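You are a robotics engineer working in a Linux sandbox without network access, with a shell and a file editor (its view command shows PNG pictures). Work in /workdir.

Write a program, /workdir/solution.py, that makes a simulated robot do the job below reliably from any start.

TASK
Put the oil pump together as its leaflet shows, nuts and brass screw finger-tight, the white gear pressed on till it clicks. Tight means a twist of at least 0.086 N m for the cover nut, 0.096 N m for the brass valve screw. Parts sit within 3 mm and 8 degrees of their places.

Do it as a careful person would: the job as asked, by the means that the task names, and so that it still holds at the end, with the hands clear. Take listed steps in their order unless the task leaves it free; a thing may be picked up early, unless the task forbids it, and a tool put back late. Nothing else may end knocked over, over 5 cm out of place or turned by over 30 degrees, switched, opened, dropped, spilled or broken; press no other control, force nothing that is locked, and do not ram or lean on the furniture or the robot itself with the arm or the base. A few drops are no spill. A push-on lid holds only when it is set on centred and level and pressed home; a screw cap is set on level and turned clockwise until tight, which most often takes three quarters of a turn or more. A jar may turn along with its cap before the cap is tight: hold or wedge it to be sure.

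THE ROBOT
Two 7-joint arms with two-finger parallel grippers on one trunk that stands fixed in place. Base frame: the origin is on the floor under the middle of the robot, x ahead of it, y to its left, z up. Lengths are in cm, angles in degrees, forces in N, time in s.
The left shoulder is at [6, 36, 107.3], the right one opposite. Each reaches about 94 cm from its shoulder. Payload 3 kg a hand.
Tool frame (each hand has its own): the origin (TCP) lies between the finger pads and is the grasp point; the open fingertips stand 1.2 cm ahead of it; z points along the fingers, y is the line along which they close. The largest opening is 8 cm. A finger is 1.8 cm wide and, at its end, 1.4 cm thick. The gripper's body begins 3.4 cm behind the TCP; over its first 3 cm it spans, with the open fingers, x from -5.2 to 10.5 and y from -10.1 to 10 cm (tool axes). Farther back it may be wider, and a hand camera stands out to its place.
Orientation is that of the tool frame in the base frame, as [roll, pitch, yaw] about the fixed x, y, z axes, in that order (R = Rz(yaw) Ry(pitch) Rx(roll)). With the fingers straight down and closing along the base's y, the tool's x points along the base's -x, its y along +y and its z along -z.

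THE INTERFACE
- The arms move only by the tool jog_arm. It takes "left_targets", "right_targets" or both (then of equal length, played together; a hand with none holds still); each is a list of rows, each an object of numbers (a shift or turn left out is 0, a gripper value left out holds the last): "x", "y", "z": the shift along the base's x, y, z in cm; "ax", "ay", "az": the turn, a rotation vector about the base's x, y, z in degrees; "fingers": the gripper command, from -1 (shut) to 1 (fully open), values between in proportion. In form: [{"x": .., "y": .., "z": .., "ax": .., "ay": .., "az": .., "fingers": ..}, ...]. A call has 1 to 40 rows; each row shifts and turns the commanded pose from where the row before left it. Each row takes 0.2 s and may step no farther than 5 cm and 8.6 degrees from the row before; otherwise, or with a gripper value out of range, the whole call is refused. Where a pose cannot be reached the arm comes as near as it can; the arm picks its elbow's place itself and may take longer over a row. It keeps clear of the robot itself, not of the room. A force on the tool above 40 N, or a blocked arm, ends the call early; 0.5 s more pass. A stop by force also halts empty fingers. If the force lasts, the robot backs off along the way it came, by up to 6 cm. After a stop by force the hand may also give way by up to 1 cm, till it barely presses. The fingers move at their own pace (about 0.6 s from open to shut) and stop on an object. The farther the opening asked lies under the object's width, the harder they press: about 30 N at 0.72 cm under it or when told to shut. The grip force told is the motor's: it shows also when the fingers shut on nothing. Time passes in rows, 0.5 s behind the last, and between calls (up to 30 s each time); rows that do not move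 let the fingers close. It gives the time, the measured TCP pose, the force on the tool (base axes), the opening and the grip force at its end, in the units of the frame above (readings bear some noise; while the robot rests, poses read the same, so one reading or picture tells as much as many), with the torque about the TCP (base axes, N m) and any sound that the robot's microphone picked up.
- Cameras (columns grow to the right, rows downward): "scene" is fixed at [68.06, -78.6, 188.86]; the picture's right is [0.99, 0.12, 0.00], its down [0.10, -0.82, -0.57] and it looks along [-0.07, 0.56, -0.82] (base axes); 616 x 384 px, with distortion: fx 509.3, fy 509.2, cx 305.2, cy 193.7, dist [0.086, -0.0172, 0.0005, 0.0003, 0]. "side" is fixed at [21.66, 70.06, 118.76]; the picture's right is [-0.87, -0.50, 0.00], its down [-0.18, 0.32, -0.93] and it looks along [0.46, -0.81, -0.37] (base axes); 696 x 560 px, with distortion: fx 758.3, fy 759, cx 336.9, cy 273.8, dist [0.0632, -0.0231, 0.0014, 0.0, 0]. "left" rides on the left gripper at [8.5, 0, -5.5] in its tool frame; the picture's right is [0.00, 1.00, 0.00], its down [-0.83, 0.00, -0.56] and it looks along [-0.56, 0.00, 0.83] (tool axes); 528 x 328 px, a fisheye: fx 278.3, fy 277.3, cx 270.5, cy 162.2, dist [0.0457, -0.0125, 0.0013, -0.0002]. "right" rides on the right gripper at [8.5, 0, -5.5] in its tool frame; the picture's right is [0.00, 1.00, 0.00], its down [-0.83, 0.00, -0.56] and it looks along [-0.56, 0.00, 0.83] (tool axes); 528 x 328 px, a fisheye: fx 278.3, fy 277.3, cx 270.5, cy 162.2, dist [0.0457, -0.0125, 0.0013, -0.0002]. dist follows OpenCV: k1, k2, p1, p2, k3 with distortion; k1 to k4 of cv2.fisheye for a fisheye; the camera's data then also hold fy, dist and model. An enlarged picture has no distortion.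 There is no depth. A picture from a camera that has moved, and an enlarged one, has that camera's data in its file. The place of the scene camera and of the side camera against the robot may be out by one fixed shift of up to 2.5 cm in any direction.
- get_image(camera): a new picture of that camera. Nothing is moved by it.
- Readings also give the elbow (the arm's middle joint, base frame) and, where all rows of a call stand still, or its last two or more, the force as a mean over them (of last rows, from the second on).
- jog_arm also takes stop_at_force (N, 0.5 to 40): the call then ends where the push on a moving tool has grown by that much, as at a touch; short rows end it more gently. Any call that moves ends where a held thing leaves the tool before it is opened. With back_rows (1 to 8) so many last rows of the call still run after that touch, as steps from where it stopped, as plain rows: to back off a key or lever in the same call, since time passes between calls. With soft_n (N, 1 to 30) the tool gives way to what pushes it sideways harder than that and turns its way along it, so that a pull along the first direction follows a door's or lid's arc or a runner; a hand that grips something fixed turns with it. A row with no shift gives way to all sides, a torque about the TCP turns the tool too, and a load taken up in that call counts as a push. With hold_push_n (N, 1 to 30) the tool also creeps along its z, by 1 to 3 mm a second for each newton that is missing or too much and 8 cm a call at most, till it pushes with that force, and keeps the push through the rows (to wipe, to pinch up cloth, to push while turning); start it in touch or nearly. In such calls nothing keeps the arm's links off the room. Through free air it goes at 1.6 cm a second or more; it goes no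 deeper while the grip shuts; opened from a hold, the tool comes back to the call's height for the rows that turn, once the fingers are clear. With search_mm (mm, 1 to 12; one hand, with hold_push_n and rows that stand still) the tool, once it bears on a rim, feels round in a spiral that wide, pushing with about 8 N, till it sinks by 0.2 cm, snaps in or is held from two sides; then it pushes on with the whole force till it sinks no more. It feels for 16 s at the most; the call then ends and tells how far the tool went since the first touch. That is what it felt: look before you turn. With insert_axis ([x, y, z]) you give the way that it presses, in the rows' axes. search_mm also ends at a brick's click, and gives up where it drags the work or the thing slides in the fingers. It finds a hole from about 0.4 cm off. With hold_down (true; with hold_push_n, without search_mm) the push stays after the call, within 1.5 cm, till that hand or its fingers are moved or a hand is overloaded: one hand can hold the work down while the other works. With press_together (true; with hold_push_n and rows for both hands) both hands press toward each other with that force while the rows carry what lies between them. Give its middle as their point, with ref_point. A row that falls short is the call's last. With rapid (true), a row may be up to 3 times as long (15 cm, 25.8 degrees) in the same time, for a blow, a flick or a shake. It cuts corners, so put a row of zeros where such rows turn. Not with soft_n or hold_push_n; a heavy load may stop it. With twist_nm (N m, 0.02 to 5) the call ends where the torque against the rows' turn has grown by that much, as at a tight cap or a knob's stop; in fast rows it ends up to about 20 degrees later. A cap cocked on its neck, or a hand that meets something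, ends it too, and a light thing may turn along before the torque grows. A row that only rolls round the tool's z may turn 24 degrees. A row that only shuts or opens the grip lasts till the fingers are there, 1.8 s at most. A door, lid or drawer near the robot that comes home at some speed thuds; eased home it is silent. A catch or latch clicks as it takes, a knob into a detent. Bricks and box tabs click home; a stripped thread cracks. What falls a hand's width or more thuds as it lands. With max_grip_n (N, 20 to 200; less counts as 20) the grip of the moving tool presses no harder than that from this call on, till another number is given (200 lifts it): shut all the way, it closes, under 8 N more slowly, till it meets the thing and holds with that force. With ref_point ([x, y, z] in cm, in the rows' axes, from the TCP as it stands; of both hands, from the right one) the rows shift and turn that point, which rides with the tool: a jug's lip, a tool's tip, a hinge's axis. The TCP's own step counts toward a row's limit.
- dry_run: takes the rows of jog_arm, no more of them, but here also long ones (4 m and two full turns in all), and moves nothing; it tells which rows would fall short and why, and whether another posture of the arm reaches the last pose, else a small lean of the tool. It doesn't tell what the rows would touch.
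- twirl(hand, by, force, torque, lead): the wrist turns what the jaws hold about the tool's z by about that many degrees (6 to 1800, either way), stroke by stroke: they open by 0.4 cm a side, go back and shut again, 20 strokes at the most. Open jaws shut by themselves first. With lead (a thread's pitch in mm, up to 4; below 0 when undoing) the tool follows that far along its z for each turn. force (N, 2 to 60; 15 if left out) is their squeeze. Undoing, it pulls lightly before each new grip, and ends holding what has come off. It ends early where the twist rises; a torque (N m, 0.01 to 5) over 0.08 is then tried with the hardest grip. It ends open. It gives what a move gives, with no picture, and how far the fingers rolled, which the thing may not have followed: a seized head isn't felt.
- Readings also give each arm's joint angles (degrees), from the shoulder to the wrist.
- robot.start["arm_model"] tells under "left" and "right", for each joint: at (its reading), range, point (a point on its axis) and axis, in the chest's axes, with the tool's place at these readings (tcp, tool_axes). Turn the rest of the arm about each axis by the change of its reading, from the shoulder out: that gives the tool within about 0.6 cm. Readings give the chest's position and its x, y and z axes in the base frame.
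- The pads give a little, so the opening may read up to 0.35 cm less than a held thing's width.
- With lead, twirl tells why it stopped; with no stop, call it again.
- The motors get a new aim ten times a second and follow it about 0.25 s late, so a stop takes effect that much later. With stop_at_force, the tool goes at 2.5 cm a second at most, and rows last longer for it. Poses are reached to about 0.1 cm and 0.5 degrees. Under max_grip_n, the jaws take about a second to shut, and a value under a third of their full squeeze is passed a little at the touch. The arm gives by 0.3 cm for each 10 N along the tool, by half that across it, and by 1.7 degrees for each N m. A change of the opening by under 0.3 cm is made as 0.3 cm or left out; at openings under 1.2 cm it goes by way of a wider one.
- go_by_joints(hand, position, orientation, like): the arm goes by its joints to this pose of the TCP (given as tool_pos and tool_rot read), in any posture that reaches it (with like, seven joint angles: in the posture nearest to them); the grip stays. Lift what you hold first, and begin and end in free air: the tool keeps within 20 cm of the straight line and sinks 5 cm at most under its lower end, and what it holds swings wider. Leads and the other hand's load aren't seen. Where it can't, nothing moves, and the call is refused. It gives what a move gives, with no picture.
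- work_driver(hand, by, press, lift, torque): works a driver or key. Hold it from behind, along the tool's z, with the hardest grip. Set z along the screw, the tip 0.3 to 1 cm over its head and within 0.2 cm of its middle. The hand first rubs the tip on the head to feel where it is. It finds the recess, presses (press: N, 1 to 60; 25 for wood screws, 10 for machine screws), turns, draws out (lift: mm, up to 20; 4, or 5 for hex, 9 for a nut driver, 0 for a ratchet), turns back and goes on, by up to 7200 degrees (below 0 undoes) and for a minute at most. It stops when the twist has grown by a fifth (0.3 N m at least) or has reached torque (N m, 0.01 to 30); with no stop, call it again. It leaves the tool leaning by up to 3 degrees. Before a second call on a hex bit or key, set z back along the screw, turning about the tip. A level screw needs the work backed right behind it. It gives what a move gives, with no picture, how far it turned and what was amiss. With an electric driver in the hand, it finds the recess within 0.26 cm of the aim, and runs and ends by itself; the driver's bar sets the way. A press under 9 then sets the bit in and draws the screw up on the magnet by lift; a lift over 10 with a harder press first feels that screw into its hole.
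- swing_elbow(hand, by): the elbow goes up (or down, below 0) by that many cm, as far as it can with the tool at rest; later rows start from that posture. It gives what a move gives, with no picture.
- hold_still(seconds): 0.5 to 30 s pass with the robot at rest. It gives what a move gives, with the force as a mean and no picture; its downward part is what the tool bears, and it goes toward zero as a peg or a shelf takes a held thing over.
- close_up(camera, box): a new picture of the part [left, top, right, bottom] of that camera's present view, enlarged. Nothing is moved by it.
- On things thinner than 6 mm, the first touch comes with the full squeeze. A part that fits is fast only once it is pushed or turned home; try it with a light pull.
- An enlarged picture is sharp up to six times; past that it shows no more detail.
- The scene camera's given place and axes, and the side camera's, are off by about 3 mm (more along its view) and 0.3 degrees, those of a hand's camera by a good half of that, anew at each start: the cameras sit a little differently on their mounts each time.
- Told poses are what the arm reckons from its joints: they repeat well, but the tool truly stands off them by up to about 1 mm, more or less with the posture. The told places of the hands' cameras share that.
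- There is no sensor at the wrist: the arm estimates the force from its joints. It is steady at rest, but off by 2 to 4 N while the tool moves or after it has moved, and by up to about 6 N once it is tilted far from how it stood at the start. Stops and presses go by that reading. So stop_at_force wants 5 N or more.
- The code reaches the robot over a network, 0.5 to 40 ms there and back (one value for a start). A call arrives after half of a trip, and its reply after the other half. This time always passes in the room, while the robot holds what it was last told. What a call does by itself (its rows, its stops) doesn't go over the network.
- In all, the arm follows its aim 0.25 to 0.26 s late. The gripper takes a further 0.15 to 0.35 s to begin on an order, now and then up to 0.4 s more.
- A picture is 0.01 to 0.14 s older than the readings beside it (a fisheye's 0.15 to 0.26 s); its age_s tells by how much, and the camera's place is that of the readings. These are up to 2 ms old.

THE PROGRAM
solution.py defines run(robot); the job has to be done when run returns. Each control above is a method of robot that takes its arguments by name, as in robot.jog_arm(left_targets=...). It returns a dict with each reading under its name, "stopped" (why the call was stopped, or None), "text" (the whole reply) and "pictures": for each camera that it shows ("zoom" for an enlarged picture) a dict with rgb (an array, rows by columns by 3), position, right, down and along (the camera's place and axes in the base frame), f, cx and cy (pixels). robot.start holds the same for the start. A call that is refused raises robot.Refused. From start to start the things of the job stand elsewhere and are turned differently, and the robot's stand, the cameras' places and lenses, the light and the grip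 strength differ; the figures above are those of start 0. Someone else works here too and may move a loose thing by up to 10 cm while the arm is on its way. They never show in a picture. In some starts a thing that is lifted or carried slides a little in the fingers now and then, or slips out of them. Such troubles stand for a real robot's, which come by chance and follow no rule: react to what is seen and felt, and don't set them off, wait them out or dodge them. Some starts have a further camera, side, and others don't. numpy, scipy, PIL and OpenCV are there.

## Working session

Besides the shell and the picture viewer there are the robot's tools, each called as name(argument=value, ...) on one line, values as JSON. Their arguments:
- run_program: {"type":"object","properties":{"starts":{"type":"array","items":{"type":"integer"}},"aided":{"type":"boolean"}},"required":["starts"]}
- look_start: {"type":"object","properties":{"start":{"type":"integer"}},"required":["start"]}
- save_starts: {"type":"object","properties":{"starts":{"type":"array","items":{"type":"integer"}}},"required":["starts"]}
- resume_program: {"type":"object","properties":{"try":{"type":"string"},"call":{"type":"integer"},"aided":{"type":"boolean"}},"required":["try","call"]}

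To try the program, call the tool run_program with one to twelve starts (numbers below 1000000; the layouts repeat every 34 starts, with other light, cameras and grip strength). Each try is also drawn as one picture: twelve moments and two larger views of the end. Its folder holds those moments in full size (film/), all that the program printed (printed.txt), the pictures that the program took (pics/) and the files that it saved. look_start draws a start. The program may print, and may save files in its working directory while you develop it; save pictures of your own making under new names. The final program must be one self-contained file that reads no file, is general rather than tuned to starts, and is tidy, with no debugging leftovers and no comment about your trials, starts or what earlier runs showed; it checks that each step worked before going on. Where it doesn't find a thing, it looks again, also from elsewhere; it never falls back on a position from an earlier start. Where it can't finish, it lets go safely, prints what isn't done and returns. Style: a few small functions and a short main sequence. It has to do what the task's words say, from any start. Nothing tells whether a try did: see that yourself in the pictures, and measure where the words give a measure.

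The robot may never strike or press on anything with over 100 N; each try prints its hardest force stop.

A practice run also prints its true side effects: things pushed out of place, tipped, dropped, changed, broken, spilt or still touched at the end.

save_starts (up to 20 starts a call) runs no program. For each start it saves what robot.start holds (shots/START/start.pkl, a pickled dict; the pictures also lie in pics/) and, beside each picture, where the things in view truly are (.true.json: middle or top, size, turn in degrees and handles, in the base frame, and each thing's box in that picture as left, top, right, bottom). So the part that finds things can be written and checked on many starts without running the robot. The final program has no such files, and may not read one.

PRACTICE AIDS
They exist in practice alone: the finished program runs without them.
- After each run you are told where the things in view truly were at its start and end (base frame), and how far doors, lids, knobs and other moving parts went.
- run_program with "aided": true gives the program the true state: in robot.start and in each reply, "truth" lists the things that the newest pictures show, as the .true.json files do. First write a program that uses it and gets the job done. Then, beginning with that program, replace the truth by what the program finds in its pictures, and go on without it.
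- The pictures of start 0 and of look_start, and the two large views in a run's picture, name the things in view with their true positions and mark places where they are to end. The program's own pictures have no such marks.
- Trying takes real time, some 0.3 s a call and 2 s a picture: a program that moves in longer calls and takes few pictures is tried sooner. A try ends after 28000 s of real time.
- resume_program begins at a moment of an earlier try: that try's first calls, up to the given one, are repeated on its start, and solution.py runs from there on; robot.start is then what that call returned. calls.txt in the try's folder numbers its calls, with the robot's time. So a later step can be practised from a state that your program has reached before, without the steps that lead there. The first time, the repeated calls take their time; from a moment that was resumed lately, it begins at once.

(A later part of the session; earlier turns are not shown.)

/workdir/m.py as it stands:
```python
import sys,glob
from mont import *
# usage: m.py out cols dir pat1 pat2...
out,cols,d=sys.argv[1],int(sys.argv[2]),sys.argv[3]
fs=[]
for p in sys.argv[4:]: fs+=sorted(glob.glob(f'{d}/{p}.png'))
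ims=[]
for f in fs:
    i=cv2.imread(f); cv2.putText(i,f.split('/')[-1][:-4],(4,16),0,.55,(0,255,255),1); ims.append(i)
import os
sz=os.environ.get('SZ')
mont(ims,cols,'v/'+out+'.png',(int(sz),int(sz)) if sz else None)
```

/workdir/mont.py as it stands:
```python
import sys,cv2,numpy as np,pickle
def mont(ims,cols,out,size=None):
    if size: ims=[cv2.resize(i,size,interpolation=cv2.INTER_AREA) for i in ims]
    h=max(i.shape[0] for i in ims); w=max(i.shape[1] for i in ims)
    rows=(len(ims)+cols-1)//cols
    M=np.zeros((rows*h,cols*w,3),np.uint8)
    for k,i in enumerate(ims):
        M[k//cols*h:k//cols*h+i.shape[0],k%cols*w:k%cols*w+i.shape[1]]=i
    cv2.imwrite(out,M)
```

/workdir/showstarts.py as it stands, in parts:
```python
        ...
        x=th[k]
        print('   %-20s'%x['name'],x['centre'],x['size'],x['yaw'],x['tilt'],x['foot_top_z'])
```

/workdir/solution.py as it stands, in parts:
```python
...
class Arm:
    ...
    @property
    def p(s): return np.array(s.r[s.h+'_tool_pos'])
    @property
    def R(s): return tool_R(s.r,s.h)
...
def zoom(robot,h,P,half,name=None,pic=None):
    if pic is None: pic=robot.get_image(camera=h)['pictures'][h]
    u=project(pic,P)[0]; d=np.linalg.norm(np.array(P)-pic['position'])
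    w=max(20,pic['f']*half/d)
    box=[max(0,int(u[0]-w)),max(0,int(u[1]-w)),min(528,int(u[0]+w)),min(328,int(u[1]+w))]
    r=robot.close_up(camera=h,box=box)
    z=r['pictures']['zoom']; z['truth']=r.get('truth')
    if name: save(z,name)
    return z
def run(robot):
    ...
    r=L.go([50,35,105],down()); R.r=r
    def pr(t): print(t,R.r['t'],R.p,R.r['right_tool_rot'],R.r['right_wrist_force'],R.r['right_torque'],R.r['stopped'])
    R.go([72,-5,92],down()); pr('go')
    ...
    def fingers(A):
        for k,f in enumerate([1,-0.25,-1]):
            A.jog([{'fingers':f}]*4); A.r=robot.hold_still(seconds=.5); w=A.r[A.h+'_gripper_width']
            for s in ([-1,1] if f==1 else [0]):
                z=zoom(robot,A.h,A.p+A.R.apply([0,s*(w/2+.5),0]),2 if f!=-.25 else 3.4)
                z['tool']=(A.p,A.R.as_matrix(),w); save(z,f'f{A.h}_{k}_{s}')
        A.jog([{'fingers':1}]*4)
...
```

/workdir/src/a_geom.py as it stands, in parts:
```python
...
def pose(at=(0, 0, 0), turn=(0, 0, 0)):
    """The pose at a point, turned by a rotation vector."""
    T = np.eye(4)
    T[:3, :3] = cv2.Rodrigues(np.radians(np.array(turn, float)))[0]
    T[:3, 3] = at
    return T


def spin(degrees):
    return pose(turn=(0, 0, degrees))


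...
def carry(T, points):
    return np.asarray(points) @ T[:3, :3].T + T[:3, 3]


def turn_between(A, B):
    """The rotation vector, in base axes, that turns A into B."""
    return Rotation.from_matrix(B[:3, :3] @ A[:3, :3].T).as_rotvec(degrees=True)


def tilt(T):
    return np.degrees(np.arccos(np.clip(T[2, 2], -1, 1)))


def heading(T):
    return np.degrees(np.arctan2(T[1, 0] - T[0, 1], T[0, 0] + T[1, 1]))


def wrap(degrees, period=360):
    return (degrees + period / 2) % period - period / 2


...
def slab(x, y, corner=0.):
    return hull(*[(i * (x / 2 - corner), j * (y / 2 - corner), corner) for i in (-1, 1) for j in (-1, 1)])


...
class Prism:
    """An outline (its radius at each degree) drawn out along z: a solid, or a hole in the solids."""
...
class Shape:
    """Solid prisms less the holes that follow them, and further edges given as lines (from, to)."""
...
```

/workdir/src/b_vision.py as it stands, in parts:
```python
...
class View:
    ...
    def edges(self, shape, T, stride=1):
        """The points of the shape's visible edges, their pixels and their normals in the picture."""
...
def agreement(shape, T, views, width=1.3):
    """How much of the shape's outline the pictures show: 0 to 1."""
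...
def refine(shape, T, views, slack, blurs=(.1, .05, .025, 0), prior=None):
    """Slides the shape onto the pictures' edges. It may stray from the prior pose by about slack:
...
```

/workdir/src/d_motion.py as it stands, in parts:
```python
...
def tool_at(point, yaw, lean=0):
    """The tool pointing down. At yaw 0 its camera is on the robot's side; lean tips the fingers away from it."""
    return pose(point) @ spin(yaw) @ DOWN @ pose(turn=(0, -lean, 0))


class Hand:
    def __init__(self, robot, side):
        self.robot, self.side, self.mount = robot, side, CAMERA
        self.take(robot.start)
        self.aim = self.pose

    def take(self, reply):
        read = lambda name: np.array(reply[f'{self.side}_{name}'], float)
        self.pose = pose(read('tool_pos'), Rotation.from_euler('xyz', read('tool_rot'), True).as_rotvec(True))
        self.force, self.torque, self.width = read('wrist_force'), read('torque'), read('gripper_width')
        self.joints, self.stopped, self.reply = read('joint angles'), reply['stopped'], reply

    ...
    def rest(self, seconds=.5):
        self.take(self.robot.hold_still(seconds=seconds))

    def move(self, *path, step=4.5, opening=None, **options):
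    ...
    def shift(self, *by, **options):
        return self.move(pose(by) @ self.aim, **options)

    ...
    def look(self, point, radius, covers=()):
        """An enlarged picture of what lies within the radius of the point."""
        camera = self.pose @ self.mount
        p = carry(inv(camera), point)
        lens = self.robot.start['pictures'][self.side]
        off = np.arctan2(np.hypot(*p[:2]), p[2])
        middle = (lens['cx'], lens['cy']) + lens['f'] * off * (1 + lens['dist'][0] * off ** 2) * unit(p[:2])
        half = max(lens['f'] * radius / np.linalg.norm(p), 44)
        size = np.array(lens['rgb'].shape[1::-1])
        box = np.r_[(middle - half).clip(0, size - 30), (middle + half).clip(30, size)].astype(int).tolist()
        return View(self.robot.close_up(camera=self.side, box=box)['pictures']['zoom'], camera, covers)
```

```bash
cd /workdir; cat > build.py <<'E'
import sys
parts=sys.argv[1:]
open('/workdir/solution.py','w').write(''.join(open(f'/workdir/src/{p}.py').read() for p in parts))
compile(open('/workdir/solution.py').read(),'solution.py','exec')
E
cat > src/t_common.py <<'E'


import pickle, time, re
np.set_printoptions(precision=3, suppress=True, linewidth=160)
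FINGER_LINES = np.array([((.66, .15, 1.125), (.66, 1.3, 1.125)), ((.87, .95, -.5), (.87, .95, .65)), ((-.8, .83, -.58), (.8, .83, -.58)),
    ((-.87, .1, -.57), (-.87, .7, -.57)), ((.87, 1.435, -.5), (.87, 1.435, .65))])
def finger_edges(width):
    return Shape(lines=[(l + (0, width / 2, 0)) * (1, s, 1) for l in FINGER_LINES for s in (1, -1)], spacing=.03)
def jaws(width):
    return Shape(*[Prism(slab(1.8, t), z0, z1, at=(0, s * (width + t) / 2)) for s in (1, -1) for t, z0, z1 in ((1.45, -.6, 1.15), (2.2, -3.4, -.6))], spacing=1)
N=[0]
def draw(view,items,name):
    im=view.rgb[:,:,::-1].copy()
    for shape,T in items:
        _,px,_=view.edges(shape,T)
        for u in px:
            cv2.circle(im,tuple(np.rint(u*8).astype(int).tolist()),6,(0,0,255),-1,cv2.LINE_AA,3)
    N[0]+=1
    cv2.imwrite('%03d_%s.png'%(N[0],name),im)
    pickle.dump(dict(rgb=view.rgb,f=view.f,cx=view.centre[0],cy=view.centre[1],camera=view.camera,poses=[T for s,T in items]),open('%03d_%s.pkl'%(N[0],name),'wb'))
def P(T): return '%s yaw %.1f tilt %.1f'%(T[:3,3].round(3),heading(T),tilt(T))
class Spy:
    def __init__(s,robot): s.r=robot; s.start=robot.start; s.Refused=robot.Refused; s.n=0; s.loud=False; s.truth=robot.start.get('truth')
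    def __getattr__(s,name):
        def call(**k):
            r=getattr(s.r,name)(**k); s.n+=1
            if r.get('truth'): s.truth=r['truth']
            extra=[l for l in r['text'].split('\n') if not re.match(r'(t|left_|right_|chest)[a-z_ ]*:',l) and l.strip()]
            if name not in('close_up','get_image') and (extra or s.loud):
                h='left' if 'left_targets' in k or k.get('hand')=='left' else 'right'
                print('   #%d %s t=%s'%(s.n,name,r.get('t')),{a:b for a,b in k.items() if 'targets' not in a},r.get(h+'_tool_pos'),r.get(h+'_wrist_force'),r.get(h+'_torque'),r.get(h+'_gripper_width'),extra,[q for q in r if not re.match('left_|right_|chest|t$|text|stopped|pictures|truth',q)])
            return r
        return call
def calibrate(hand):
    hand.rest()
    shape=finger_edges(hand.width)
    views=[hand.look(carry(hand.pose,(0,s*4.7,.3)),2.2) for s in(-1,1)]
    T=refine(shape,hand.pose,views,(.25,.25,.25,.2,.2,.2),(.2,.1,.05,.025,0))
    for v in views: draw(v,[(shape,T)],'cal')
    D=inv(hand.pose)@T
    print('cal',hand.side,D[:3,3],turn_between(np.eye(4),D),agreement(shape,T,views))
    hand.mount=inv(T)@hand.pose@hand.mount
def truths(robot):
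    robot.get_image(camera='scene'); out={}
    for t in robot.start['truth']+robot.truth:
        out.setdefault(t['name'],{})[tuple(t['centre'])]=t
    return {k:list(v.values()) for k,v in out.items()}
def tpose(t,off=0): return pose(t['centre'][:2]+[t['foot_top_z'][0]],(0,0,t['yaw']+off))
def fit(hand,shape,T,radius,name,slack=(.3,.3,.1,.3,.3,5),covers=(),blurs=(.15,.1,.05,.025,0),height=.7):
    v=hand.look(carry(T,(0,0,height)),radius,[(jaws(hand.width),hand.pose),*covers])
    T1=refine(shape,T,[v],slack,blurs); draw(v,[(shape,T1)],name)
    print('fit',name,P(T1),'d',T1[:3,3]-T[:3,3],'agree %.2f'%agreement(shape,T1,[v]))
    return T1
def travel(hand,T,z=88):
    a,b=hand.aim.copy(),T.copy(); a[2,3]=max(a[2,3],z); b[2,3]=max(b[2,3],z)
    hand.move(a,b,T); hand.rest()
def pick(hand,shape,T,yaw,tip,name,width,radius=3,grip=200):
    """tip: height of fingertips over the part's foot"""
    G=tool_at(carry(T,(0,0,tip+1.15)),yaw)
    hand.fingers(min(8,width+1.6))
    travel(hand,pose((0,0,3.5))@G)
    T1=fit(hand,shape,T,radius,name)
    G=pose(T1[:3,3]-T[:3,3],(0,0,0))@G; G=pose(G[:3,3])@spin(wrap(heading(T1)-heading(T)))@pose(-G[:3,3])@G
    hand.move(G,step=1.5); hand.rest()
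    hand.fingers(0,max_grip_n=grip); hand.rest()
    print('width',hand.width,'force',hand.force)
    held=inv(hand.pose)@T1; held[1,3]=0
    hand.shift(0,0,3,step=1.5)
    return held
def hover(hand,shape,held,B,goal,clear,name,radius=3.5,covers=()):
    """goal in body frame; returns updated held and B"""
    travel(hand,pose((0,0,clear))@B@goal@inv(held))
    for k in range(2):
        H=fit(hand,shape,hand.pose@held,radius,name+'_held',(.15,.15,.15,2,2,3),blurs=(.1,.05,.025,0))
        held=inv(hand.pose)@H
        B=fit(hand,BODY,B,6,name+'_body',(.2,.2,.2,.2,.2,.5),[(shape,H),*covers],(.1,.05,.025,0),height=4)
        want=pose((0,0,clear))@B@goal
        err=want[:3,3]-H[:3,3]; print('err',err,turn_between(H,want))
        D=want@inv(H)
        hand.move(D@hand.aim); hand.rest()
    return held,B
E
cat > src/t1.py <<'E'

def run(robot):
    robot=Spy(robot); L,R=Hand(robot,'left'),Hand(robot,'right')
    tr=truths(robot)
    R.move(tool_at((45,-45,100),0))
    B=tpose(tr['oil pump body'][0],90)@pose((0,.8,0))
    travel(L,tool_at(B[:3,3]+(0,0,12),0))
    calibrate(L)
    B=fit(L,BODY,B,8,'body',(.3,.3,.1,.1,.1,.5),height=3)
    T=tpose(tr['outer rotor'][0])
    goal=pose((0,.256,FLOOR),(0,0,-90))
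    turn=wrap(-90-heading(T),72)
    held=pick(L,OUTER,T,-35-turn,.75,'or',4.2)
    goal=pose((0,.256,FLOOR),(0,0,heading(T)+turn))
    held,B=hover(L,OUTER,held,B,goal,1.4+.4,'or')
    robot.loud=True
    L.shift(0,0,-.3,step=.3)
    L.shift(0,0,-.7,step=.2,stop_at_force=6); L.rest()
    print('depth',(inv(B)@L.pose@held)[2,3]-FLOOR,L.force)
    L.fingers(5); L.shift(0,0,4); L.rest()
    robot.loud=False
    O=fit(L,OUTER,B@goal,3.5,'or_in',(.1,.1,.3,2,2,5),[(BODY,B)])
    print('rel',P(inv(B)@O))
    T=tpose(tr['inner rotor'][0])
    turn=wrap(-90-heading(T),90)
    goal=pose((0,0,FLOOR),(0,0,heading(T)+turn))
    held=pick(L,INNER,T,-45-turn,.75,'ir',2.8)
    held,B=hover(L,INNER,held,B,goal,1.4+.4,'ir')
    robot.loud=True
    L.shift(0,0,-.3,step=.3)
    L.shift(0,0,-.7,step=.2,stop_at_force=6); L.rest()
    print('depth',(inv(B)@L.pose@held)[2,3]-FLOOR,L.force)
    L.fingers(3.5); L.shift(0,0,4); L.rest()
    robot.loud=False
    I=fit(L,INNER,B@goal,3.5,'ir_in',(.1,.1,.3,2,2,5),[(BODY,B),(OUTER,O)])
    print('rel',P(inv(B)@I))
    T=tpose(tr['pump shaft'][0],90)
    held=pick(L,SHAFT,T,0,4.9,'sh',1.2,4.5)
    goal=pose((0,0,1.1))
    held,B=hover(L,SHAFT,held,B,goal,2.92+.4,'sh',5)
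    robot.loud=True
    L.shift(0,0,-.3,step=.3)
    L.shift(0,0,-3.3,step=.2,stop_at_force=6); L.rest()
    print('depth',(inv(B)@L.pose@held)[2,3],L.force)
    L.fingers(3); L.shift(0,0,4); L.rest()
    robot.loud=False
    S=fit(L,SHAFT,B@goal,4.5,'sh_in',(.1,.1,.3,2,2,5),[(BODY,B),(OUTER,O),(INNER,I)],height=4)
    print('rel',P(inv(B)@S))
    L.shift(0,0,5); L.move(tool_at((45,35,100),0))
E
python3 build.py a_geom b_vision c_parts d_motion t_common t1
```

```text
(no output)
```

run_program(starts=[4], aided=true)

```text
start 4: the program ran to its end; ended at 88 s after 88 calls; force stops 0; side effects: none; picture: runs/007_start4/film.png
truly, at the start (base frame, cm): outer rotor middle [66.4, 5.3, 75.9], turned -62.0 degrees; inner rotor middle [59.2, 12.2, 75.9], turned -126.0 degrees; pump shaft middle [72.0, 16.5, 78.3], turned -90.0 degrees; pump cover middle [69.7, -31.2, 76.0], turned -145.0 degrees; relief plunger middle [67.2, 19.6, 76.1], turned -19.0 degrees; blue relief spring middle [78.2, 15.3, 74.9], turned -25.0 degrees; cover nut middle [67.9, -23.2, 75.7], turned -91.0 degrees; cover nut middle [61.8, -37.8, 75.7], turned 151.0 degrees; white drive gear middle [60.2, -9.4, 75.9], turned 24.0 degrees; brass valve screw middle [72.9, 22.4, 74.9], turned -126.0 degrees; oil pump body middle [70.7, -10.0, 78.2], turned -90.0 degrees; oil pump leaflet middle [88.1, -10.0, 87.3], turned -90.0 degrees
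truly, at the end (base frame, cm): outer rotor middle [70.7, -8.9, 78.5], turned -90.0 degrees; inner rotor middle [70.7, -9.2, 78.5], turned -90.0 degrees; pump shaft middle [70.7, -9.2, 79.5], turned -92.0 degrees; pump cover middle [69.7, -31.2, 76.0], turned -145.0 degrees; relief plunger middle [67.2, 19.6, 76.1], turned -19.0 degrees; blue relief spring middle [78.2, 15.3, 74.9], turned -25.0 degrees; cover nut middle [67.9, -23.2, 75.7], turned -91.0 degrees; cover nut middle [61.8, -37.8, 75.7], turned 151.0 degrees; white drive gear middle [60.2, -9.4, 75.9], turned 24.0 degrees; brass valve screw middle [72.9, 22.4, 74.9], turned -126.0 degrees; bucket tappet middle [43.7, -67.5, 75.1], turned -90.0 degrees; bucket tappet middle [49.5, -67.5, 75.1], turned -90.0 degrees; red exhaust camshaft middle [56.8, -71.5, 77.4], turned -90.0 degrees; blue inlet camshaft middle [65.2, -71.5, 77.4], turned -90.0 degrees; camshaft rest middle [61.0, -72.3, 75.5], turned -90.0 degrees
266 79.515] yaw 0.4 tilt 0.4 d [ 0.033  0.034 -0.062] agree 0.57
fit sh_body [70.717 -9.228 75.175] yaw -0.1 tilt 0.3 d [ 0.028  0.017 -0.006] agree 0.67
err [-0.113  0.037  0.08 ] [-0.301 -0.174 -0.538]
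   #74 jog_arm t=70.9 {} [70.61, -9.21, 85.68] [0.1, 0.1, 0.6] [0.03, 0.0, 0.0] 0.9 ["left joints allow a turn about the tool's z of: [260.0, -90.0]"] ["left joints allow a turn about the tool's z of"]
fit sh_held [70.63  -9.208 79.579] yaw 0.6 tilt 0.2 d [-0.001  0.001  0.004] agree 0.57
fit sh_body [70.694 -9.227 75.173] yaw -0.1 tilt 0.3 d [-0.023  0.002 -0.002] agree 0.69
err [ 0.058 -0.019  0.014] [ 0.197 -0.31  -0.721]
   #78 jog_arm t=73.0 {} [70.59, -9.25, 85.79] [-0.4, -0.4, -0.2] [0.16, -0.04, 0.06] 0.9 ["left joints allow a turn about the tool's z of: [260.0, -90.0]"] ["left joints allow a turn about the tool's z of"]
   #80 jog_arm t=74.8 {} [70.58, -9.25, 85.44] [0.2, -0.3, 0.2] [0.06, 0.03, 0.08] 0.9 ["left joints allow a turn about the tool's z of: [260.0, -90.0]"] ["left joints allow a turn about the tool's z of"]
   #81 jog_arm t=78.7 {'stop_at_force': 6} [70.62, -9.23, 82.44] [-0.6, 0.7, 5.1] [0.08, 0.21, 0.13] 0.9 ["left joints allow a turn about the tool's z of: [260.0, -90.0]"] ["left joints allow a turn about the tool's z of"]
   #82 hold_still t=79.8 {'seconds': 0.5} [44.97, -45.02, 100.08] [-1.2, -0.6, -1.8] [-0.06, -0.14, 0.0] 8.0 [] []
depth 1.176437501022872 [-0.5  0.7  5. ]
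   #83 jog_arm t=80.9 {} [70.6, -9.26, 82.15] [-1.3, -0.3, 1.3] [0.07, -0.11, 0.11] 3.01 ["left joints allow a turn about the tool's z of: [260.0, -90.0]"] ["left joints allow a turn about the tool's z of"]
   #84 jog_arm t=81.6 {} [70.64, -9.24, 86.17] [-0.2, -0.1, 0.7] [0.16, 0.0, 0.0] 3.01 ["left joints allow a turn about the tool's z of: [260.0, -90.0]"] ["left joints allow a turn about the tool's z of"]
   #85 hold_still t=82.7 {'seconds': 0.5} [44.98, -45.02, 100.07] [-2.1, -0.6, -1.3] [-0.09, -0.24, -0.03] 8.0 [] []
fit sh_in [70.622 -9.236 76.381] yaw -1.0 tilt 0.6 d [-0.066 -0.008  0.109] agree 0.57
rel [-0.066 -0.009  1.209] yaw -0.9 tilt 0.8
   #87 jog_arm t=83.8 {} [70.61, -9.25, 91.11] [-0.6, -1.2, 0.0] [0.11, -0.1, 0.04] 3.01 ["left joints allow a turn about the tool's z of: [260.0, -90.0]"] ["left joints allow a turn about the tool's z of"]
   #88 jog_arm t=87.5 {} [45.13, 34.88, 100.11] [0.4, -0.9, 1.4] [0.1, 0.04, 0.04] 3.01 ["left joints allow a turn about the tool's z of: [250.0, -160.0]"] ["left joints allow a turn about the tool's z of"]
```

```bash
cd /workdir; grep -v "joints allow" runs/007_start4/printed.txt; grep stop_at runs/007_start4/printed.txt | cut -c1-150; SZ=330 python3 m.py a 6 runs/007_start4 '0*'
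```

```text
cal left [ 0.092 -0.033  0.116] [-0.064 -0.024  0.024] 0.8703316697793774
fit body [70.685 -9.26  75.179] yaw -0.1 tilt 0.1 d [-0.015 -0.06  -0.021] agree 0.68
fit or [66.411  5.246 75.166] yaw -61.9 tilt 0.2 d [ 0.011 -0.054 -0.034] agree 0.74
width 4.13 force [-0.6 -0.5  2.3]
fit or_held [70.757 -9.105 79.593] yaw -90.3 tilt 0.4 d [ 0.049 -0.035 -0.013] agree 0.73
fit or_body [70.689 -9.221 75.212] yaw -0.1 tilt 0.1 d [0.004 0.038 0.033] agree 0.72
err [-0.073  0.142  0.019] [0.049 0.262 0.204]
fit or_held [70.664 -8.972 79.56 ] yaw -90.4 tilt 0.1 d [ 0.002  0.    -0.003] agree 0.72
fit or_body [70.677 -9.217 75.206] yaw -0.2 tilt 0.2 d [-0.012  0.004 -0.006] agree 0.71
err [0.005 0.017 0.046] [-0.068 -0.207  0.189]
   #30 hold_still t=28.4 {'seconds': 0.5} [45.01, -45.01, 100.06] [-0.2, 1.0, -1.0] [-0.11, -0.13, 0.1] 8.0 [] []
depth 0.804472586792937 [ 0.1 -0.2  1.1]
   #33 hold_still t=31.3 {'seconds': 0.5} [45.0, -45.01, 100.06] [-1.0, -0.1, -0.8] [-0.02, -0.1, 0.06] 8.0 [] []
fit or_in [70.632 -8.941 77.804] yaw -89.7 tilt 0.3 d [-0.037  0.015 -0.001] agree 0.70
rel [-0.037  0.271  2.599] yaw -89.5 tilt 0.1
fit ir [59.197 12.106 75.182] yaw -125.5 tilt 0.1 d [-0.003 -0.094 -0.018] agree 0.76
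width 2.21 force [-0.5 -0.2  0.6]
fit ir_held [70.776 -9.302 79.572] yaw -90.3 tilt 0.8 d [ 0.022 -0.012 -0.03 ] agree 0.78
fit ir_body [70.68  -9.237 75.189] yaw 0.0 tilt 0.2 d [ 0.003 -0.02  -0.017] agree 0.68
err [-0.102  0.069  0.018] [0.052 0.625 0.29 ]
fit ir_held [70.632 -9.249 79.579] yaw -89.8 tilt 0.2 d [-0.     0.008  0.007] agree 0.79
fit ir_body [70.688 -9.245 75.181] yaw 0.0 tilt 0.2 d [ 0.008 -0.008 -0.009] agree 0.67
err [0.049 0.01  0.002] [-0.192  0.032 -0.212]
   #56 hold_still t=53.2 {'seconds': 0.5} [45.01, -45.01, 100.06] [-1.6, 1.3, -0.6] [-0.3, -0.17, -0.04] 8.0 [] []
depth 0.8178158971789529 [-0.7 -0.8  1.1]
   #59 hold_still t=56.2 {'seconds': 0.5} [45.0, -45.01, 100.06] [-1.1, 0.5, -0.4] [-0.12, -0.16, 0.0] 8.0 [] []
fit ir_in [70.639 -9.159 77.807] yaw -90.2 tilt 0.4 d [-0.042  0.081  0.026] agree 0.68
rel [-0.042  0.081  2.627] yaw -90.2 tilt 0.2
fit sh [71.947 16.462 75.187] yaw 0.9 tilt 0.2 d [-0.053 -0.038 -0.013] agree 0.61
width 0.9 force [1.  0.2 1. ]
fit sh_held [70.823 -9.266 79.515] yaw 0.4 tilt 0.4 d [ 0.033  0.034 -0.062] agree 0.57
fit sh_body [70.717 -9.228 75.175] yaw -0.1 tilt 0.3 d [ 0.028  0.017 -0.006] agree 0.67
err [-0.113  0.037  0.08 ] [-0.301 -0.174 -0.538]
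fit sh_held [70.63  -9.208 79.579] yaw 0.6 tilt 0.2 d [-0.001  0.001  0.004] agree 0.57
fit sh_body [70.694 -9.227 75.173] yaw -0.1 tilt 0.3 d [-0.023  0.002 -0.002] agree 0.69
err [ 0.058 -0.019  0.014] [ 0.197 -0.31  -0.721]
   #82 hold_still t=79.8 {'seconds': 0.5} [44.97, -45.02, 100.08] [-1.2, -0.6, -1.8] [-0.06, -0.14, 0.0] 8.0 [] []
depth 1.176437501022872 [-0.5  0.7  5. ]
   #85 hold_still t=82.7 {'seconds': 0.5} [44.98, -45.02, 100.07] [-2.1, -0.6, -1.3] [-0.09, -0.24, -0.03] 8.0 [] []
fit sh_in [70.622 -9.236 76.381] yaw -1.0 tilt 0.6 d [-0.066 -0.008  0.109] agree 0.57
rel [-0.066 -0.009  1.209] yaw -0.9 tilt 0.8
   #29 jog_arm t=27.3 {'stop_at_force': 6} [70.62, -8.99, 80.47] [0.3, -0.3, 1.2] [0.01, 0.01, 0.16] 4.13 ["left joints allow a turn about the tool's 
   #55 jog_arm t=52.1 {'stop_at_force': 6} [70.74, -9.26, 80.54] [-0.7, -1.0, 1.0] [0.26, -0.14, 0.13] 2.21 ["left joints allow a turn about the tool'
   #81 jog_arm t=78.7 {'stop_at_force': 6} [70.62, -9.23, 82.44] [-0.6, 0.7, 5.1] [0.08, 0.21, 0.13] 0.9 ["left joints allow a turn about the tool's z
```

View /workdir/v/a.png

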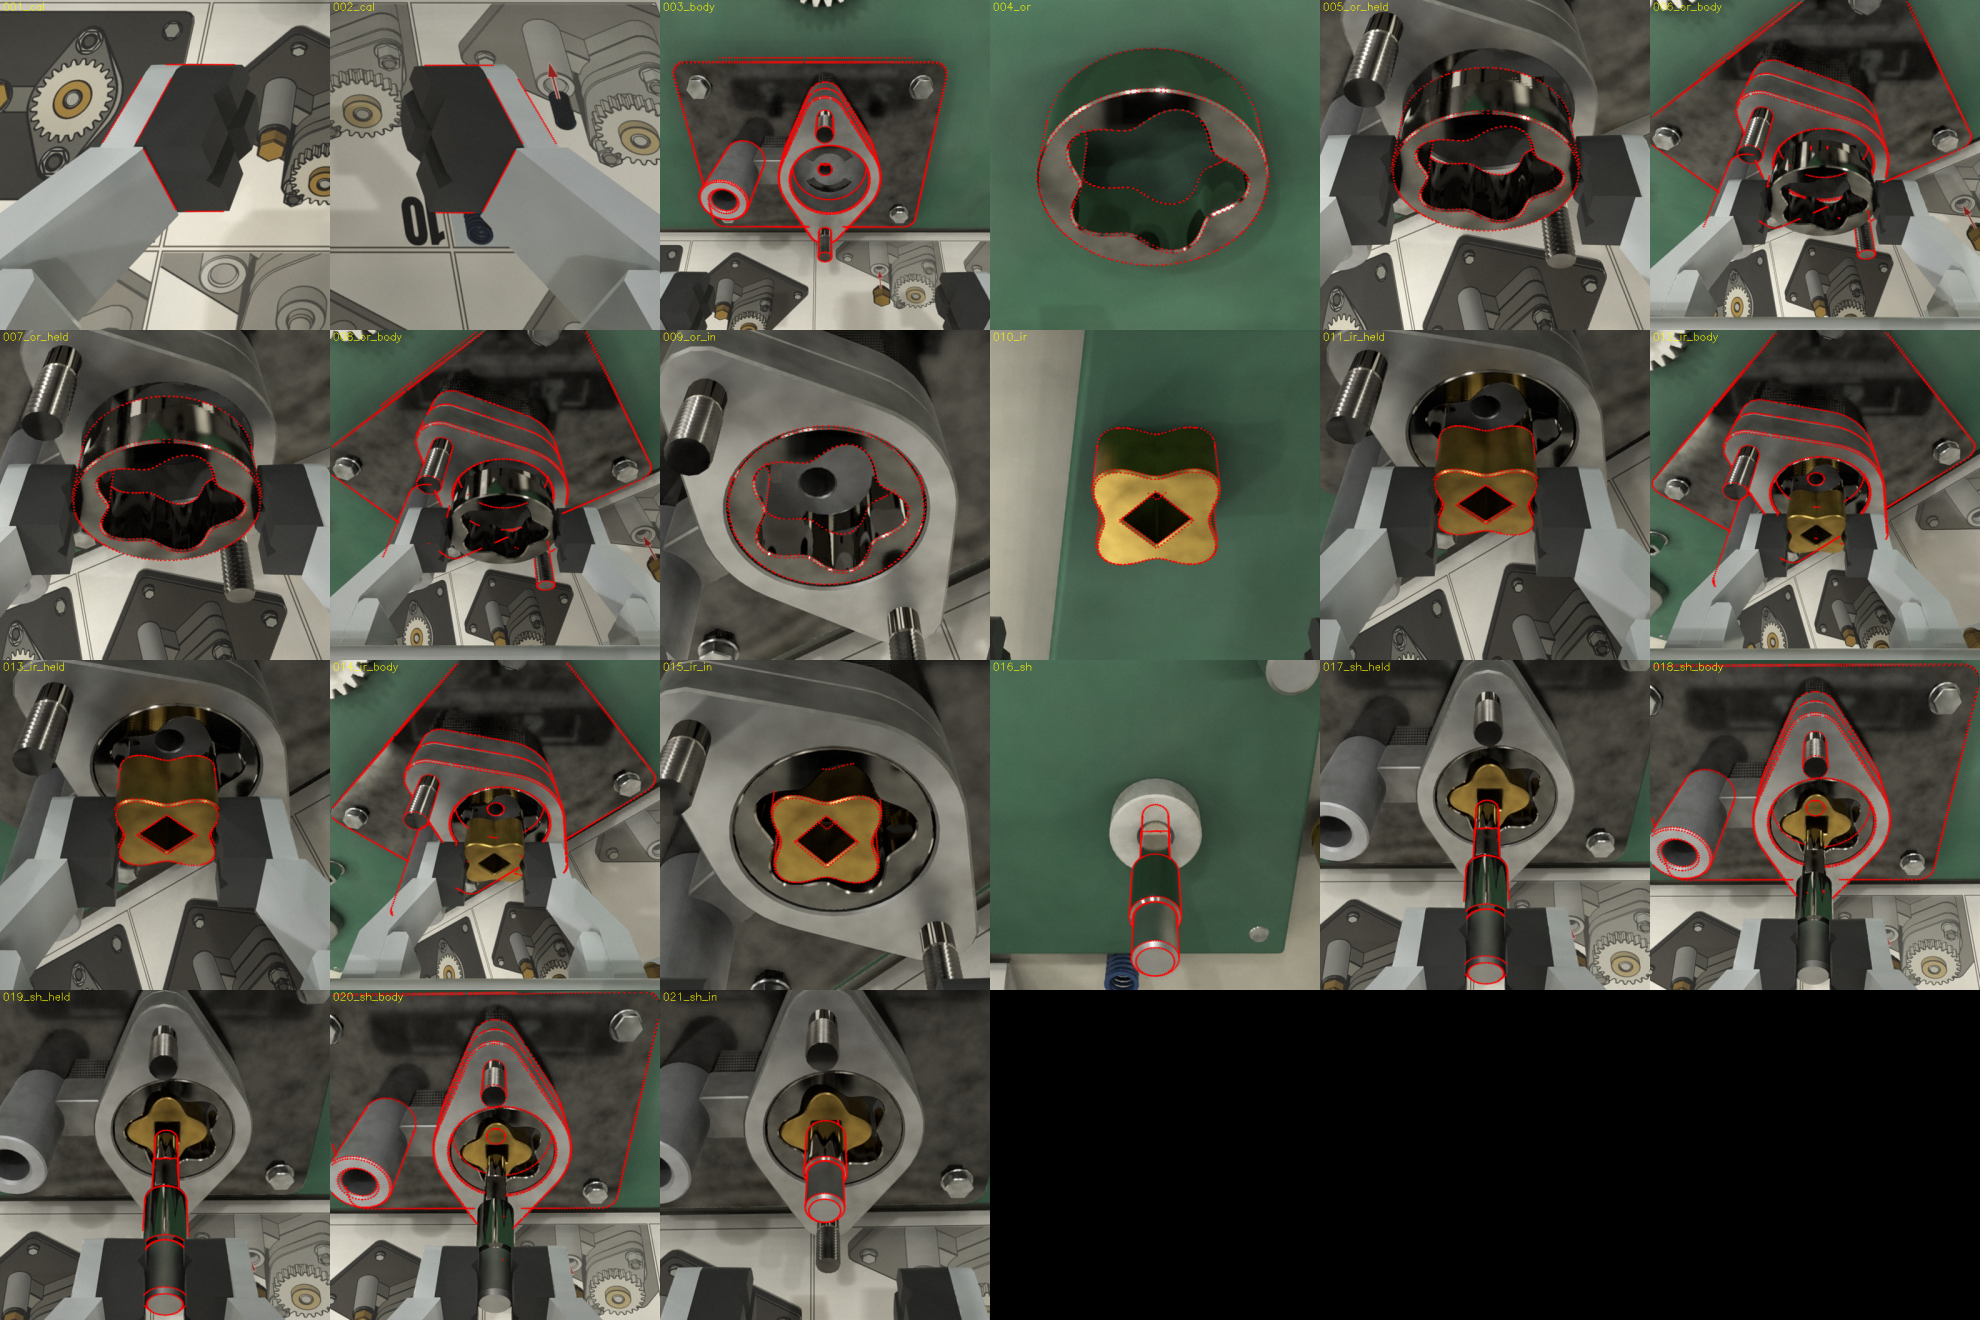

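```bash
cd /workdir; sed -i "s/        lens = self.robot.start\['pictures'\]\[self.side\]/        lens = self.lens/; s/^        self.aim = self.pose\$/        self.aim = self.pose\n        self.lens = robot.get_image(camera=side)['pictures'][side]/" src/d_motion.py
sed -i "s/if not re.match(r'(t|left_|right_|chest)\[a-z_ \]\*:',l) and l.strip()/if not re.match(r'(t|left_|right_|chest)[a-z_ ]*:',l) and l.strip() and 'joints allow' not in l/; s/'left_|right_|chest|t\$|/'left|right|chest|t\$|/" src/t_common.py
sed -i "s/h='left' if 'left_targets' in k or k.get('hand')=='left' else 'right'/s.h=h='left' if 'left_targets' in k or k.get('hand')=='left' else 'right' if name!='hold_still' else s.h/; s/s.n=0;/s.n=0; s.h='left';/" src/t_common.py
cat > src/t2.py <<'E'

def run(robot):
    robot=Spy(robot); L,R=Hand(robot,'left'),Hand(robot,'right')
    B=pose((70.7,-9.2,75.2))
    travel(R,tool_at(B[:3,3]+(0,0,12),0))
    calibrate(R)
    B=fit(R,BODY,B,8,'body',(.3,.3,.1,.1,.1,.5),height=3)
    T=pose((69.7,-31.2,75.2),(0,0,-145-90))
    turn=wrap(-heading(T),180)
    held=pick(R,COVER,T,30-turn,1.0,'cv',2.4,5.5)
    goal=pose((0,0,FLANGE),(0,0,heading(T)+turn))
    held,B=hover(R,COVER,held,B,goal,7.45-FLANGE+.4,'cv',5.5)
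    robot.loud=True
    R.shift(0,0,-.3,step=.3)
    R.shift(0,0,-4,step=.2,stop_at_force=6); R.rest()
    print('depth',(inv(B)@R.pose@held)[2,3]-FLANGE,R.force)
    R.fingers(3.2); R.shift(0,0,4); R.rest()
    robot.loud=False
    C=fit(R,COVER,B@goal,5.5,'cv_in',(.1,.1,.3,2,2,5),[(BODY,B)])
    print('rel',P(inv(B)@C))
    T=pose((67.9,-23.2,75.2),(0,0,-91-30))
    held=pick(R,NUT,T,wrap(heading(T)+90,60),.35,'n',1.3,1.6)
    goal=pose((-3.6,0,STUD_TOP),(0,0,heading(T)+60))
    held,B=hover(R,NUT,held,B,goal,.4,'n',2,[(COVER,C)])
    robot.loud=True
    R.shift(0,0,-.2,step=.3)
    R.shift(0,0,-1.3,step=.1,stop_at_force=6); R.rest()
    print('depth',(inv(B)@R.pose@held)[2,3]-STUD_TOP,R.force)
    H=fit(R,NUT,R.pose@held,2,'n_on',(.15,.15,.15,2,2,3),blurs=(.1,.05,.025,0))
    print('rel',P(inv(B)@H))
    R.rest()
E
python3 build.py a_geom b_vision c_parts d_motion t_common t2; tail -3 runs/007_start4/calls.txt
```

```text
86 82.7 s close_up
87 83.8 s jog_arm
88 87.5 s jog_arm
```

resume_program(try="007_start4", call=88, aided=true)

```text
start 4: the program ran to its end; ended at 144 s after 58 calls; force stops 0; side effects: op nut is still touched; picture: runs/008_start4/film.png
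truly, at the start (base frame, cm): outer rotor middle [66.4, 5.3, 75.9], turned -62.0 degrees; inner rotor middle [59.2, 12.2, 75.9], turned -126.0 degrees; pump shaft middle [72.0, 16.5, 78.3], turned -90.0 degrees; pump cover middle [69.7, -31.2, 76.0], turned -145.0 degrees; relief plunger middle [67.2, 19.6, 76.1], turned -19.0 degrees; blue relief spring middle [78.2, 15.3, 74.9], turned -25.0 degrees; cover nut middle [67.9, -23.2, 75.7], turned -91.0 degrees; cover nut middle [61.8, -37.8, 75.7], turned 151.0 degrees; white drive gear middle [60.2, -9.4, 75.9], turned 24.0 degrees; brass valve screw middle [72.9, 22.4, 74.9], turned -126.0 degrees; oil pump body middle [70.7, -10.0, 78.2], turned -90.0 degrees; oil pump leaflet middle [88.1, -10.0, 87.3], turned -90.0 degrees
truly, at the end (base frame, cm): outer rotor middle [70.7, -8.9, 78.5], turned -90.0 degrees; inner rotor middle [70.7, -9.2, 78.5], turned -90.0 degrees; pump shaft middle [70.7, -9.2, 79.5], turned -92.0 degrees; pump cover middle [70.7, -9.2, 80.0], turned -90.0 degrees; relief plunger middle [67.2, 19.6, 76.1], turned -19.0 degrees; blue relief spring middle [78.2, 15.3, 74.9], turned -25.0 degrees; cover nut middle [67.1, -9.2, 81.4], turned -30.0 degrees; cover nut middle [61.8, -37.8, 75.7], turned 151.0 degrees; white drive gear middle [60.2, -9.4, 75.9], turned 24.0 degrees; brass valve screw middle [72.9, 22.4, 74.9], turned -126.0 degrees; oil pump body middle [70.7, -10.0, 78.2], turned -90.0 degrees; oil pump leaflet middle [88.1, -10.0, 87.3], turned -90.0 degrees
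[-0.004 -0.001  0.002] agree 0.69
fit cv_body [70.67  -9.205 75.174] yaw 0.1 tilt 0.0 d [-0.023 -0.049 -0.016] agree 0.57
err [-0.042 -0.021 -0.018] [-0.097  0.148 -0.205]
   #28 jog_arm t=112.1 {} [70.71, -9.26, 85.0] [0.0, -0.5, -1.7] [0.01, 0.1, -0.04] 2.34 [] []
   #29 jog_arm t=116.8 {'stop_at_force': 6} [70.75, -9.2, 81.43] [-2.1, -0.4, 1.0] [-0.08, -0.18, -0.11] 2.34 ["stopped in row 21 (right hand): the force on the tool changed by as much as was asked; the commanded pose now lies on the row's line, as far along as the tool got"] []
   #30 hold_still t=117.9 {'seconds': 0.5} [70.75, -9.2, 81.43] [-2.2, -0.4, 1.3] [-0.06, -0.17, -0.1] 2.34 [] []
depth 0.028339980823566258 [-2.2 -0.4  1.3]
   #31 jog_arm t=119.0 {} [70.71, -9.2, 81.43] [-2.1, -0.3, 0.6] [0.02, -0.19, -0.05] 3.23 [] []
   #32 jog_arm t=119.9 {} [70.72, -9.19, 85.48] [-2.1, -0.5, 0.3] [0.09, -0.28, -0.02] 3.23 [] []
   #33 hold_still t=120.9 {'seconds': 0.5} [70.71, -9.21, 85.4] [-1.9, -0.3, -0.1] [0.08, -0.26, -0.04] 3.23 [] []
fit cv_in [70.625 -9.218 79.184] yaw 179.8 tilt 0.5 d [-0.045 -0.013 -0.01 ] agree 0.65
rel [-0.045 -0.013  4.01 ] yaw 179.7 tilt 0.5
fit n [ 67.807 -23.202  75.219] yaw -120.6 tilt 0.2 d [-0.093 -0.002  0.019] agree 0.73
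width 1.25 force [-1.7  0.2  0.1]
fit n_held [66.946 -9.171 81.601] yaw -61.0 tilt 1.6 d [-0.017  0.044 -0.048] agree 0.64
fit n_body [70.692 -9.204 75.194] yaw 0.0 tilt 0.1 d [0.022 0.001 0.02 ] agree 0.66
err [ 0.133 -0.026  0.084] [-0.552 -1.598 -0.007]
fit n_held [67.135 -9.155 81.677] yaw -61.2 tilt 0.6 d [ 0.001  0.061 -0.034] agree 0.63
fit n_body [70.705 -9.212 75.219] yaw -0.0 tilt 0.2 d [ 0.013 -0.008  0.025] agree 0.66
err [-0.047 -0.043  0.032] [-0.538  0.247  0.222]
   #54 jog_arm t=140.0 {} [67.12, -9.33, 83.12] [-2.3, -0.5, -0.2] [0.01, -0.21, 0.09] 1.25 [] []
   #55 jog_arm t=142.2 {'stop_at_force': 6} [67.08, -9.34, 82.39] [-1.8, -0.2, -0.1] [0.07, -0.01, 0.11] 1.25 ["stopped in row 8 (right hand): the force on the tool changed by as much as was asked; the commanded pose now lies on the row's line, as far along as the tool got"] []
   #56 hold_still t=143.2 {'seconds': 0.5} [67.08, -9.34, 82.39] [-1.5, -0.3, 0.0] [0.09, -0.01, 0.11] 1.25 [] []
depth -0.5134352441987851 [-1.5 -0.3  0. ]
fit n_on [67.098 -9.168 80.791] yaw -60.5 tilt 0.4 d [-0.    -0.003 -0.004] agree 0.64
rel [-3.592  0.031  5.582] yaw -60.5 tilt 0.5
   #58 hold_still t=144.3 {'seconds': 0.5} [67.08, -9.34, 82.39] [-1.5, -0.3, 0.0] [0.08, 0.0, 0.12] 1.25 [] []
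```

```bash
cd /workdir; cat > src/t3.py <<'E'

def run(robot):
    robot=Spy(robot); L,R=Hand(robot,'left'),Hand(robot,'right')
    B=pose((70.7,-9.2,75.2))
    R.mount=inv(pose((0,0,0)))@CAMERA
    robot.loud=True
    print(R.joints)
    for k in range(4):
        r=robot.twirl(hand='right',by=360,force=15,torque=.12,lead=1.25)
        R.take(r); print(r['text']); R.aim=R.pose
        v=R.look(B[:3,3]+(-3.6,0,5.5),3); draw(v,[],'tw')
        print([t for t in robot.truth if 'nut' in t['name']])
E
python3 build.py a_geom b_vision c_parts d_motion t_common t3; tail -3 runs/008_start4/calls.txt; grep cal runs/008_start4/printed.txt
```

```text
144 143.2 s hold_still
145 143.2 s close_up
146 144.3 s hold_still
cal right [-0.135  0.026  0.152] [-0.041  0.054  0.104] 0.8274128954925037
```

resume_program(try="008_start4", call=146, aided=true)

```text
start 4: the program ran to its end; ended at 247 s after 10 calls; force stops 0; side effects: op cover is still touched; picture: runs/009_start4/film.png
truly, at the start (base frame, cm): outer rotor middle [66.4, 5.3, 75.9], turned -62.0 degrees; inner rotor middle [59.2, 12.2, 75.9], turned -126.0 degrees; pump shaft middle [72.0, 16.5, 78.3], turned -90.0 degrees; pump cover middle [69.7, -31.2, 76.0], turned -145.0 degrees; relief plunger middle [67.2, 19.6, 76.1], turned -19.0 degrees; blue relief spring middle [78.2, 15.3, 74.9], turned -25.0 degrees; cover nut middle [67.9, -23.2, 75.7], turned -91.0 degrees; cover nut middle [61.8, -37.8, 75.7], turned 151.0 degrees; white drive gear middle [60.2, -9.4, 75.9], turned 24.0 degrees; brass valve screw middle [72.9, 22.4, 74.9], turned -126.0 degrees; oil pump body middle [70.7, -10.0, 78.2], turned -90.0 degrees; oil pump leaflet middle [88.1, -10.0, 87.3], turned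 -90.0 degrees
truly, at the end (base frame, cm): outer rotor middle [70.7, -8.9, 78.5], turned -90.0 degrees; inner rotor middle [70.7, -9.2, 78.5], turned -90.0 degrees; pump shaft middle [70.7, -9.2, 79.5], turned -92.0 degrees; pump cover middle [70.8, -9.2, 80.0], turned -90.0 degrees; relief plunger middle [67.2, 19.6, 76.1], turned -19.0 degrees; blue relief spring middle [78.2, 15.3, 74.9], turned -25.0 degrees; cover nut middle [67.1, -9.2, 80.9], turned -30.0 degrees; cover nut middle [61.8, -37.8, 75.7], turned 151.0 degrees; white drive gear middle [60.2, -9.4, 75.9], turned 24.0 degrees; brass valve screw middle [72.9, 22.4, 74.9], turned -126.0 degrees; oil pump body middle [70.7, -10.0, 78.2], turned -90.0 degrees; oil pump leaflet middle [88.1, -10.0, 87.3], turned -90.0 degrees
: 1.25} [67.09, -9.2, 82.05] [-2.1, -0.1, 0.0] [-0.05, -0.09, 0.0] 2.14 ['fingers rolled: 360.0', 'strokes: 3'] ['fingers rolled', 'strokes']
t: 218.5
left_tool_pos: [45.18, 34.86, 100.09]
left_tool_rot: [-179.8, 0.1, 179.8]
left_wrist_force: [-0.5, 1.1, 0.5]
left_mean force: [-0.53, 0.96, 0.59]
left_torque: [-0.06, -0.18, 0.03]
left_gripper_width: 3.01
left_gripper_force: 0.0
left_joint angles: [4.5, -21.8, -3.0, 152.7, -1.3, 49.0, 2.4]
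left_elbow: [2.01, 36.71, 139.7]
right_tool_pos: [67.09, -9.2, 82.05]
right_tool_rot: [-180.0, 1.4, 89.6]
right_wrist_force: [-2.1, -0.1, 0.0]
right_mean force: [-1.87, -0.11, 0.06]
right_torque: [-0.05, -0.09, 0.0]
right_gripper_width: 2.14
right_gripper_force: 0.0
right_joint angles: [38.1, 41.2, -15.8, 98.6, 13.5, 42.7, 106.4]
right_elbow: [28.51, -21.21, 125.8]
chest position: [-0.02, -0.0, 107.28]
chest axes: [[1.0, 0.0, 0.0], [0.0, 1.0, 0.0], [0.0, 0.0, 1.0]]
fingers rolled: 360.0
strokes: 3
[{'name': 'cover nut', 'centre': [67.1, -9.2, 81.0], 'size': [1.7, 1.7, 1.1], 'yaw': -30.0, 'tilt': 0, 'foot_top_z': [80.5, 81.6]}, {'name': 'cover nut', 'centre': [61.8, -37.8, 75.7], 'size': [1.7, 1.7, 1.1], 'yaw': 151.0, 'tilt': 0, 'foot_top_z': [75.2, 76.3]}]
   #9 twirl t=246.6 {'hand': 'right', 'by': 360, 'force': 15, 'torque': 0.12, 'lead': 1.25} [67.12, -9.17, 82.1] [-0.8, 1.2, 1.4] [-0.17, -0.12, -0.03] 2.14 ['fingers rolled: 360.0', 'strokes: 3'] ['fingers rolled', 'strokes']
t: 246.6
left_tool_pos: [45.18, 34.86, 100.09]
left_tool_rot: [-179.8, 0.1, 179.8]
left_wrist_force: [-0.5, 0.8, 1.1]
left_mean force: [-0.53, 0.8, 1.01]
left_torque: [0.02, -0.02, 0.04]
left_gripper_width: 3.01
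left_gripper_force: 0.0
left_joint angles: [4.5, -21.8, -3.0, 152.7, -1.3, 49.0, 2.4]
left_elbow: [2.01, 36.71, 139.7]
right_tool_pos: [67.12, -9.17, 82.1]
right_tool_rot: [-179.9, 1.4, 89.6]
right_wrist_force: [-0.8, 1.2, 1.4]
right_mean force: [-1.18, 1.28, 0.99]
right_torque: [-0.17, -0.12, -0.03]
right_gripper_width: 2.14
right_gripper_force: 0.1
right_joint angles: [38.0, 41.2, -15.6, 98.4, 13.3, 42.9, 106.5]
right_elbow: [28.5, -21.3, 125.79]
chest position: [-0.02, -0.0, 107.28]
chest axes: [[1.0, 0.0, 0.0], [0.0, 1.0, 0.0], [0.0, 0.0, 1.0]]
fingers rolled: 360.0
strokes: 3
[{'name': 'cover nut', 'centre': [67.1, -9.2, 80.9], 'size': [1.7, 1.7, 1.1], 'yaw': -30.0, 'tilt': 0, 'foot_top_z': [80.3, 81.4]}, {'name': 'cover nut', 'centre': [61.8, -37.8, 75.7], 'size': [1.7, 1.7, 1.1], 'yaw': 151.0, 'tilt': 0, 'foot_top_z': [75.2, 76.3]}]
```

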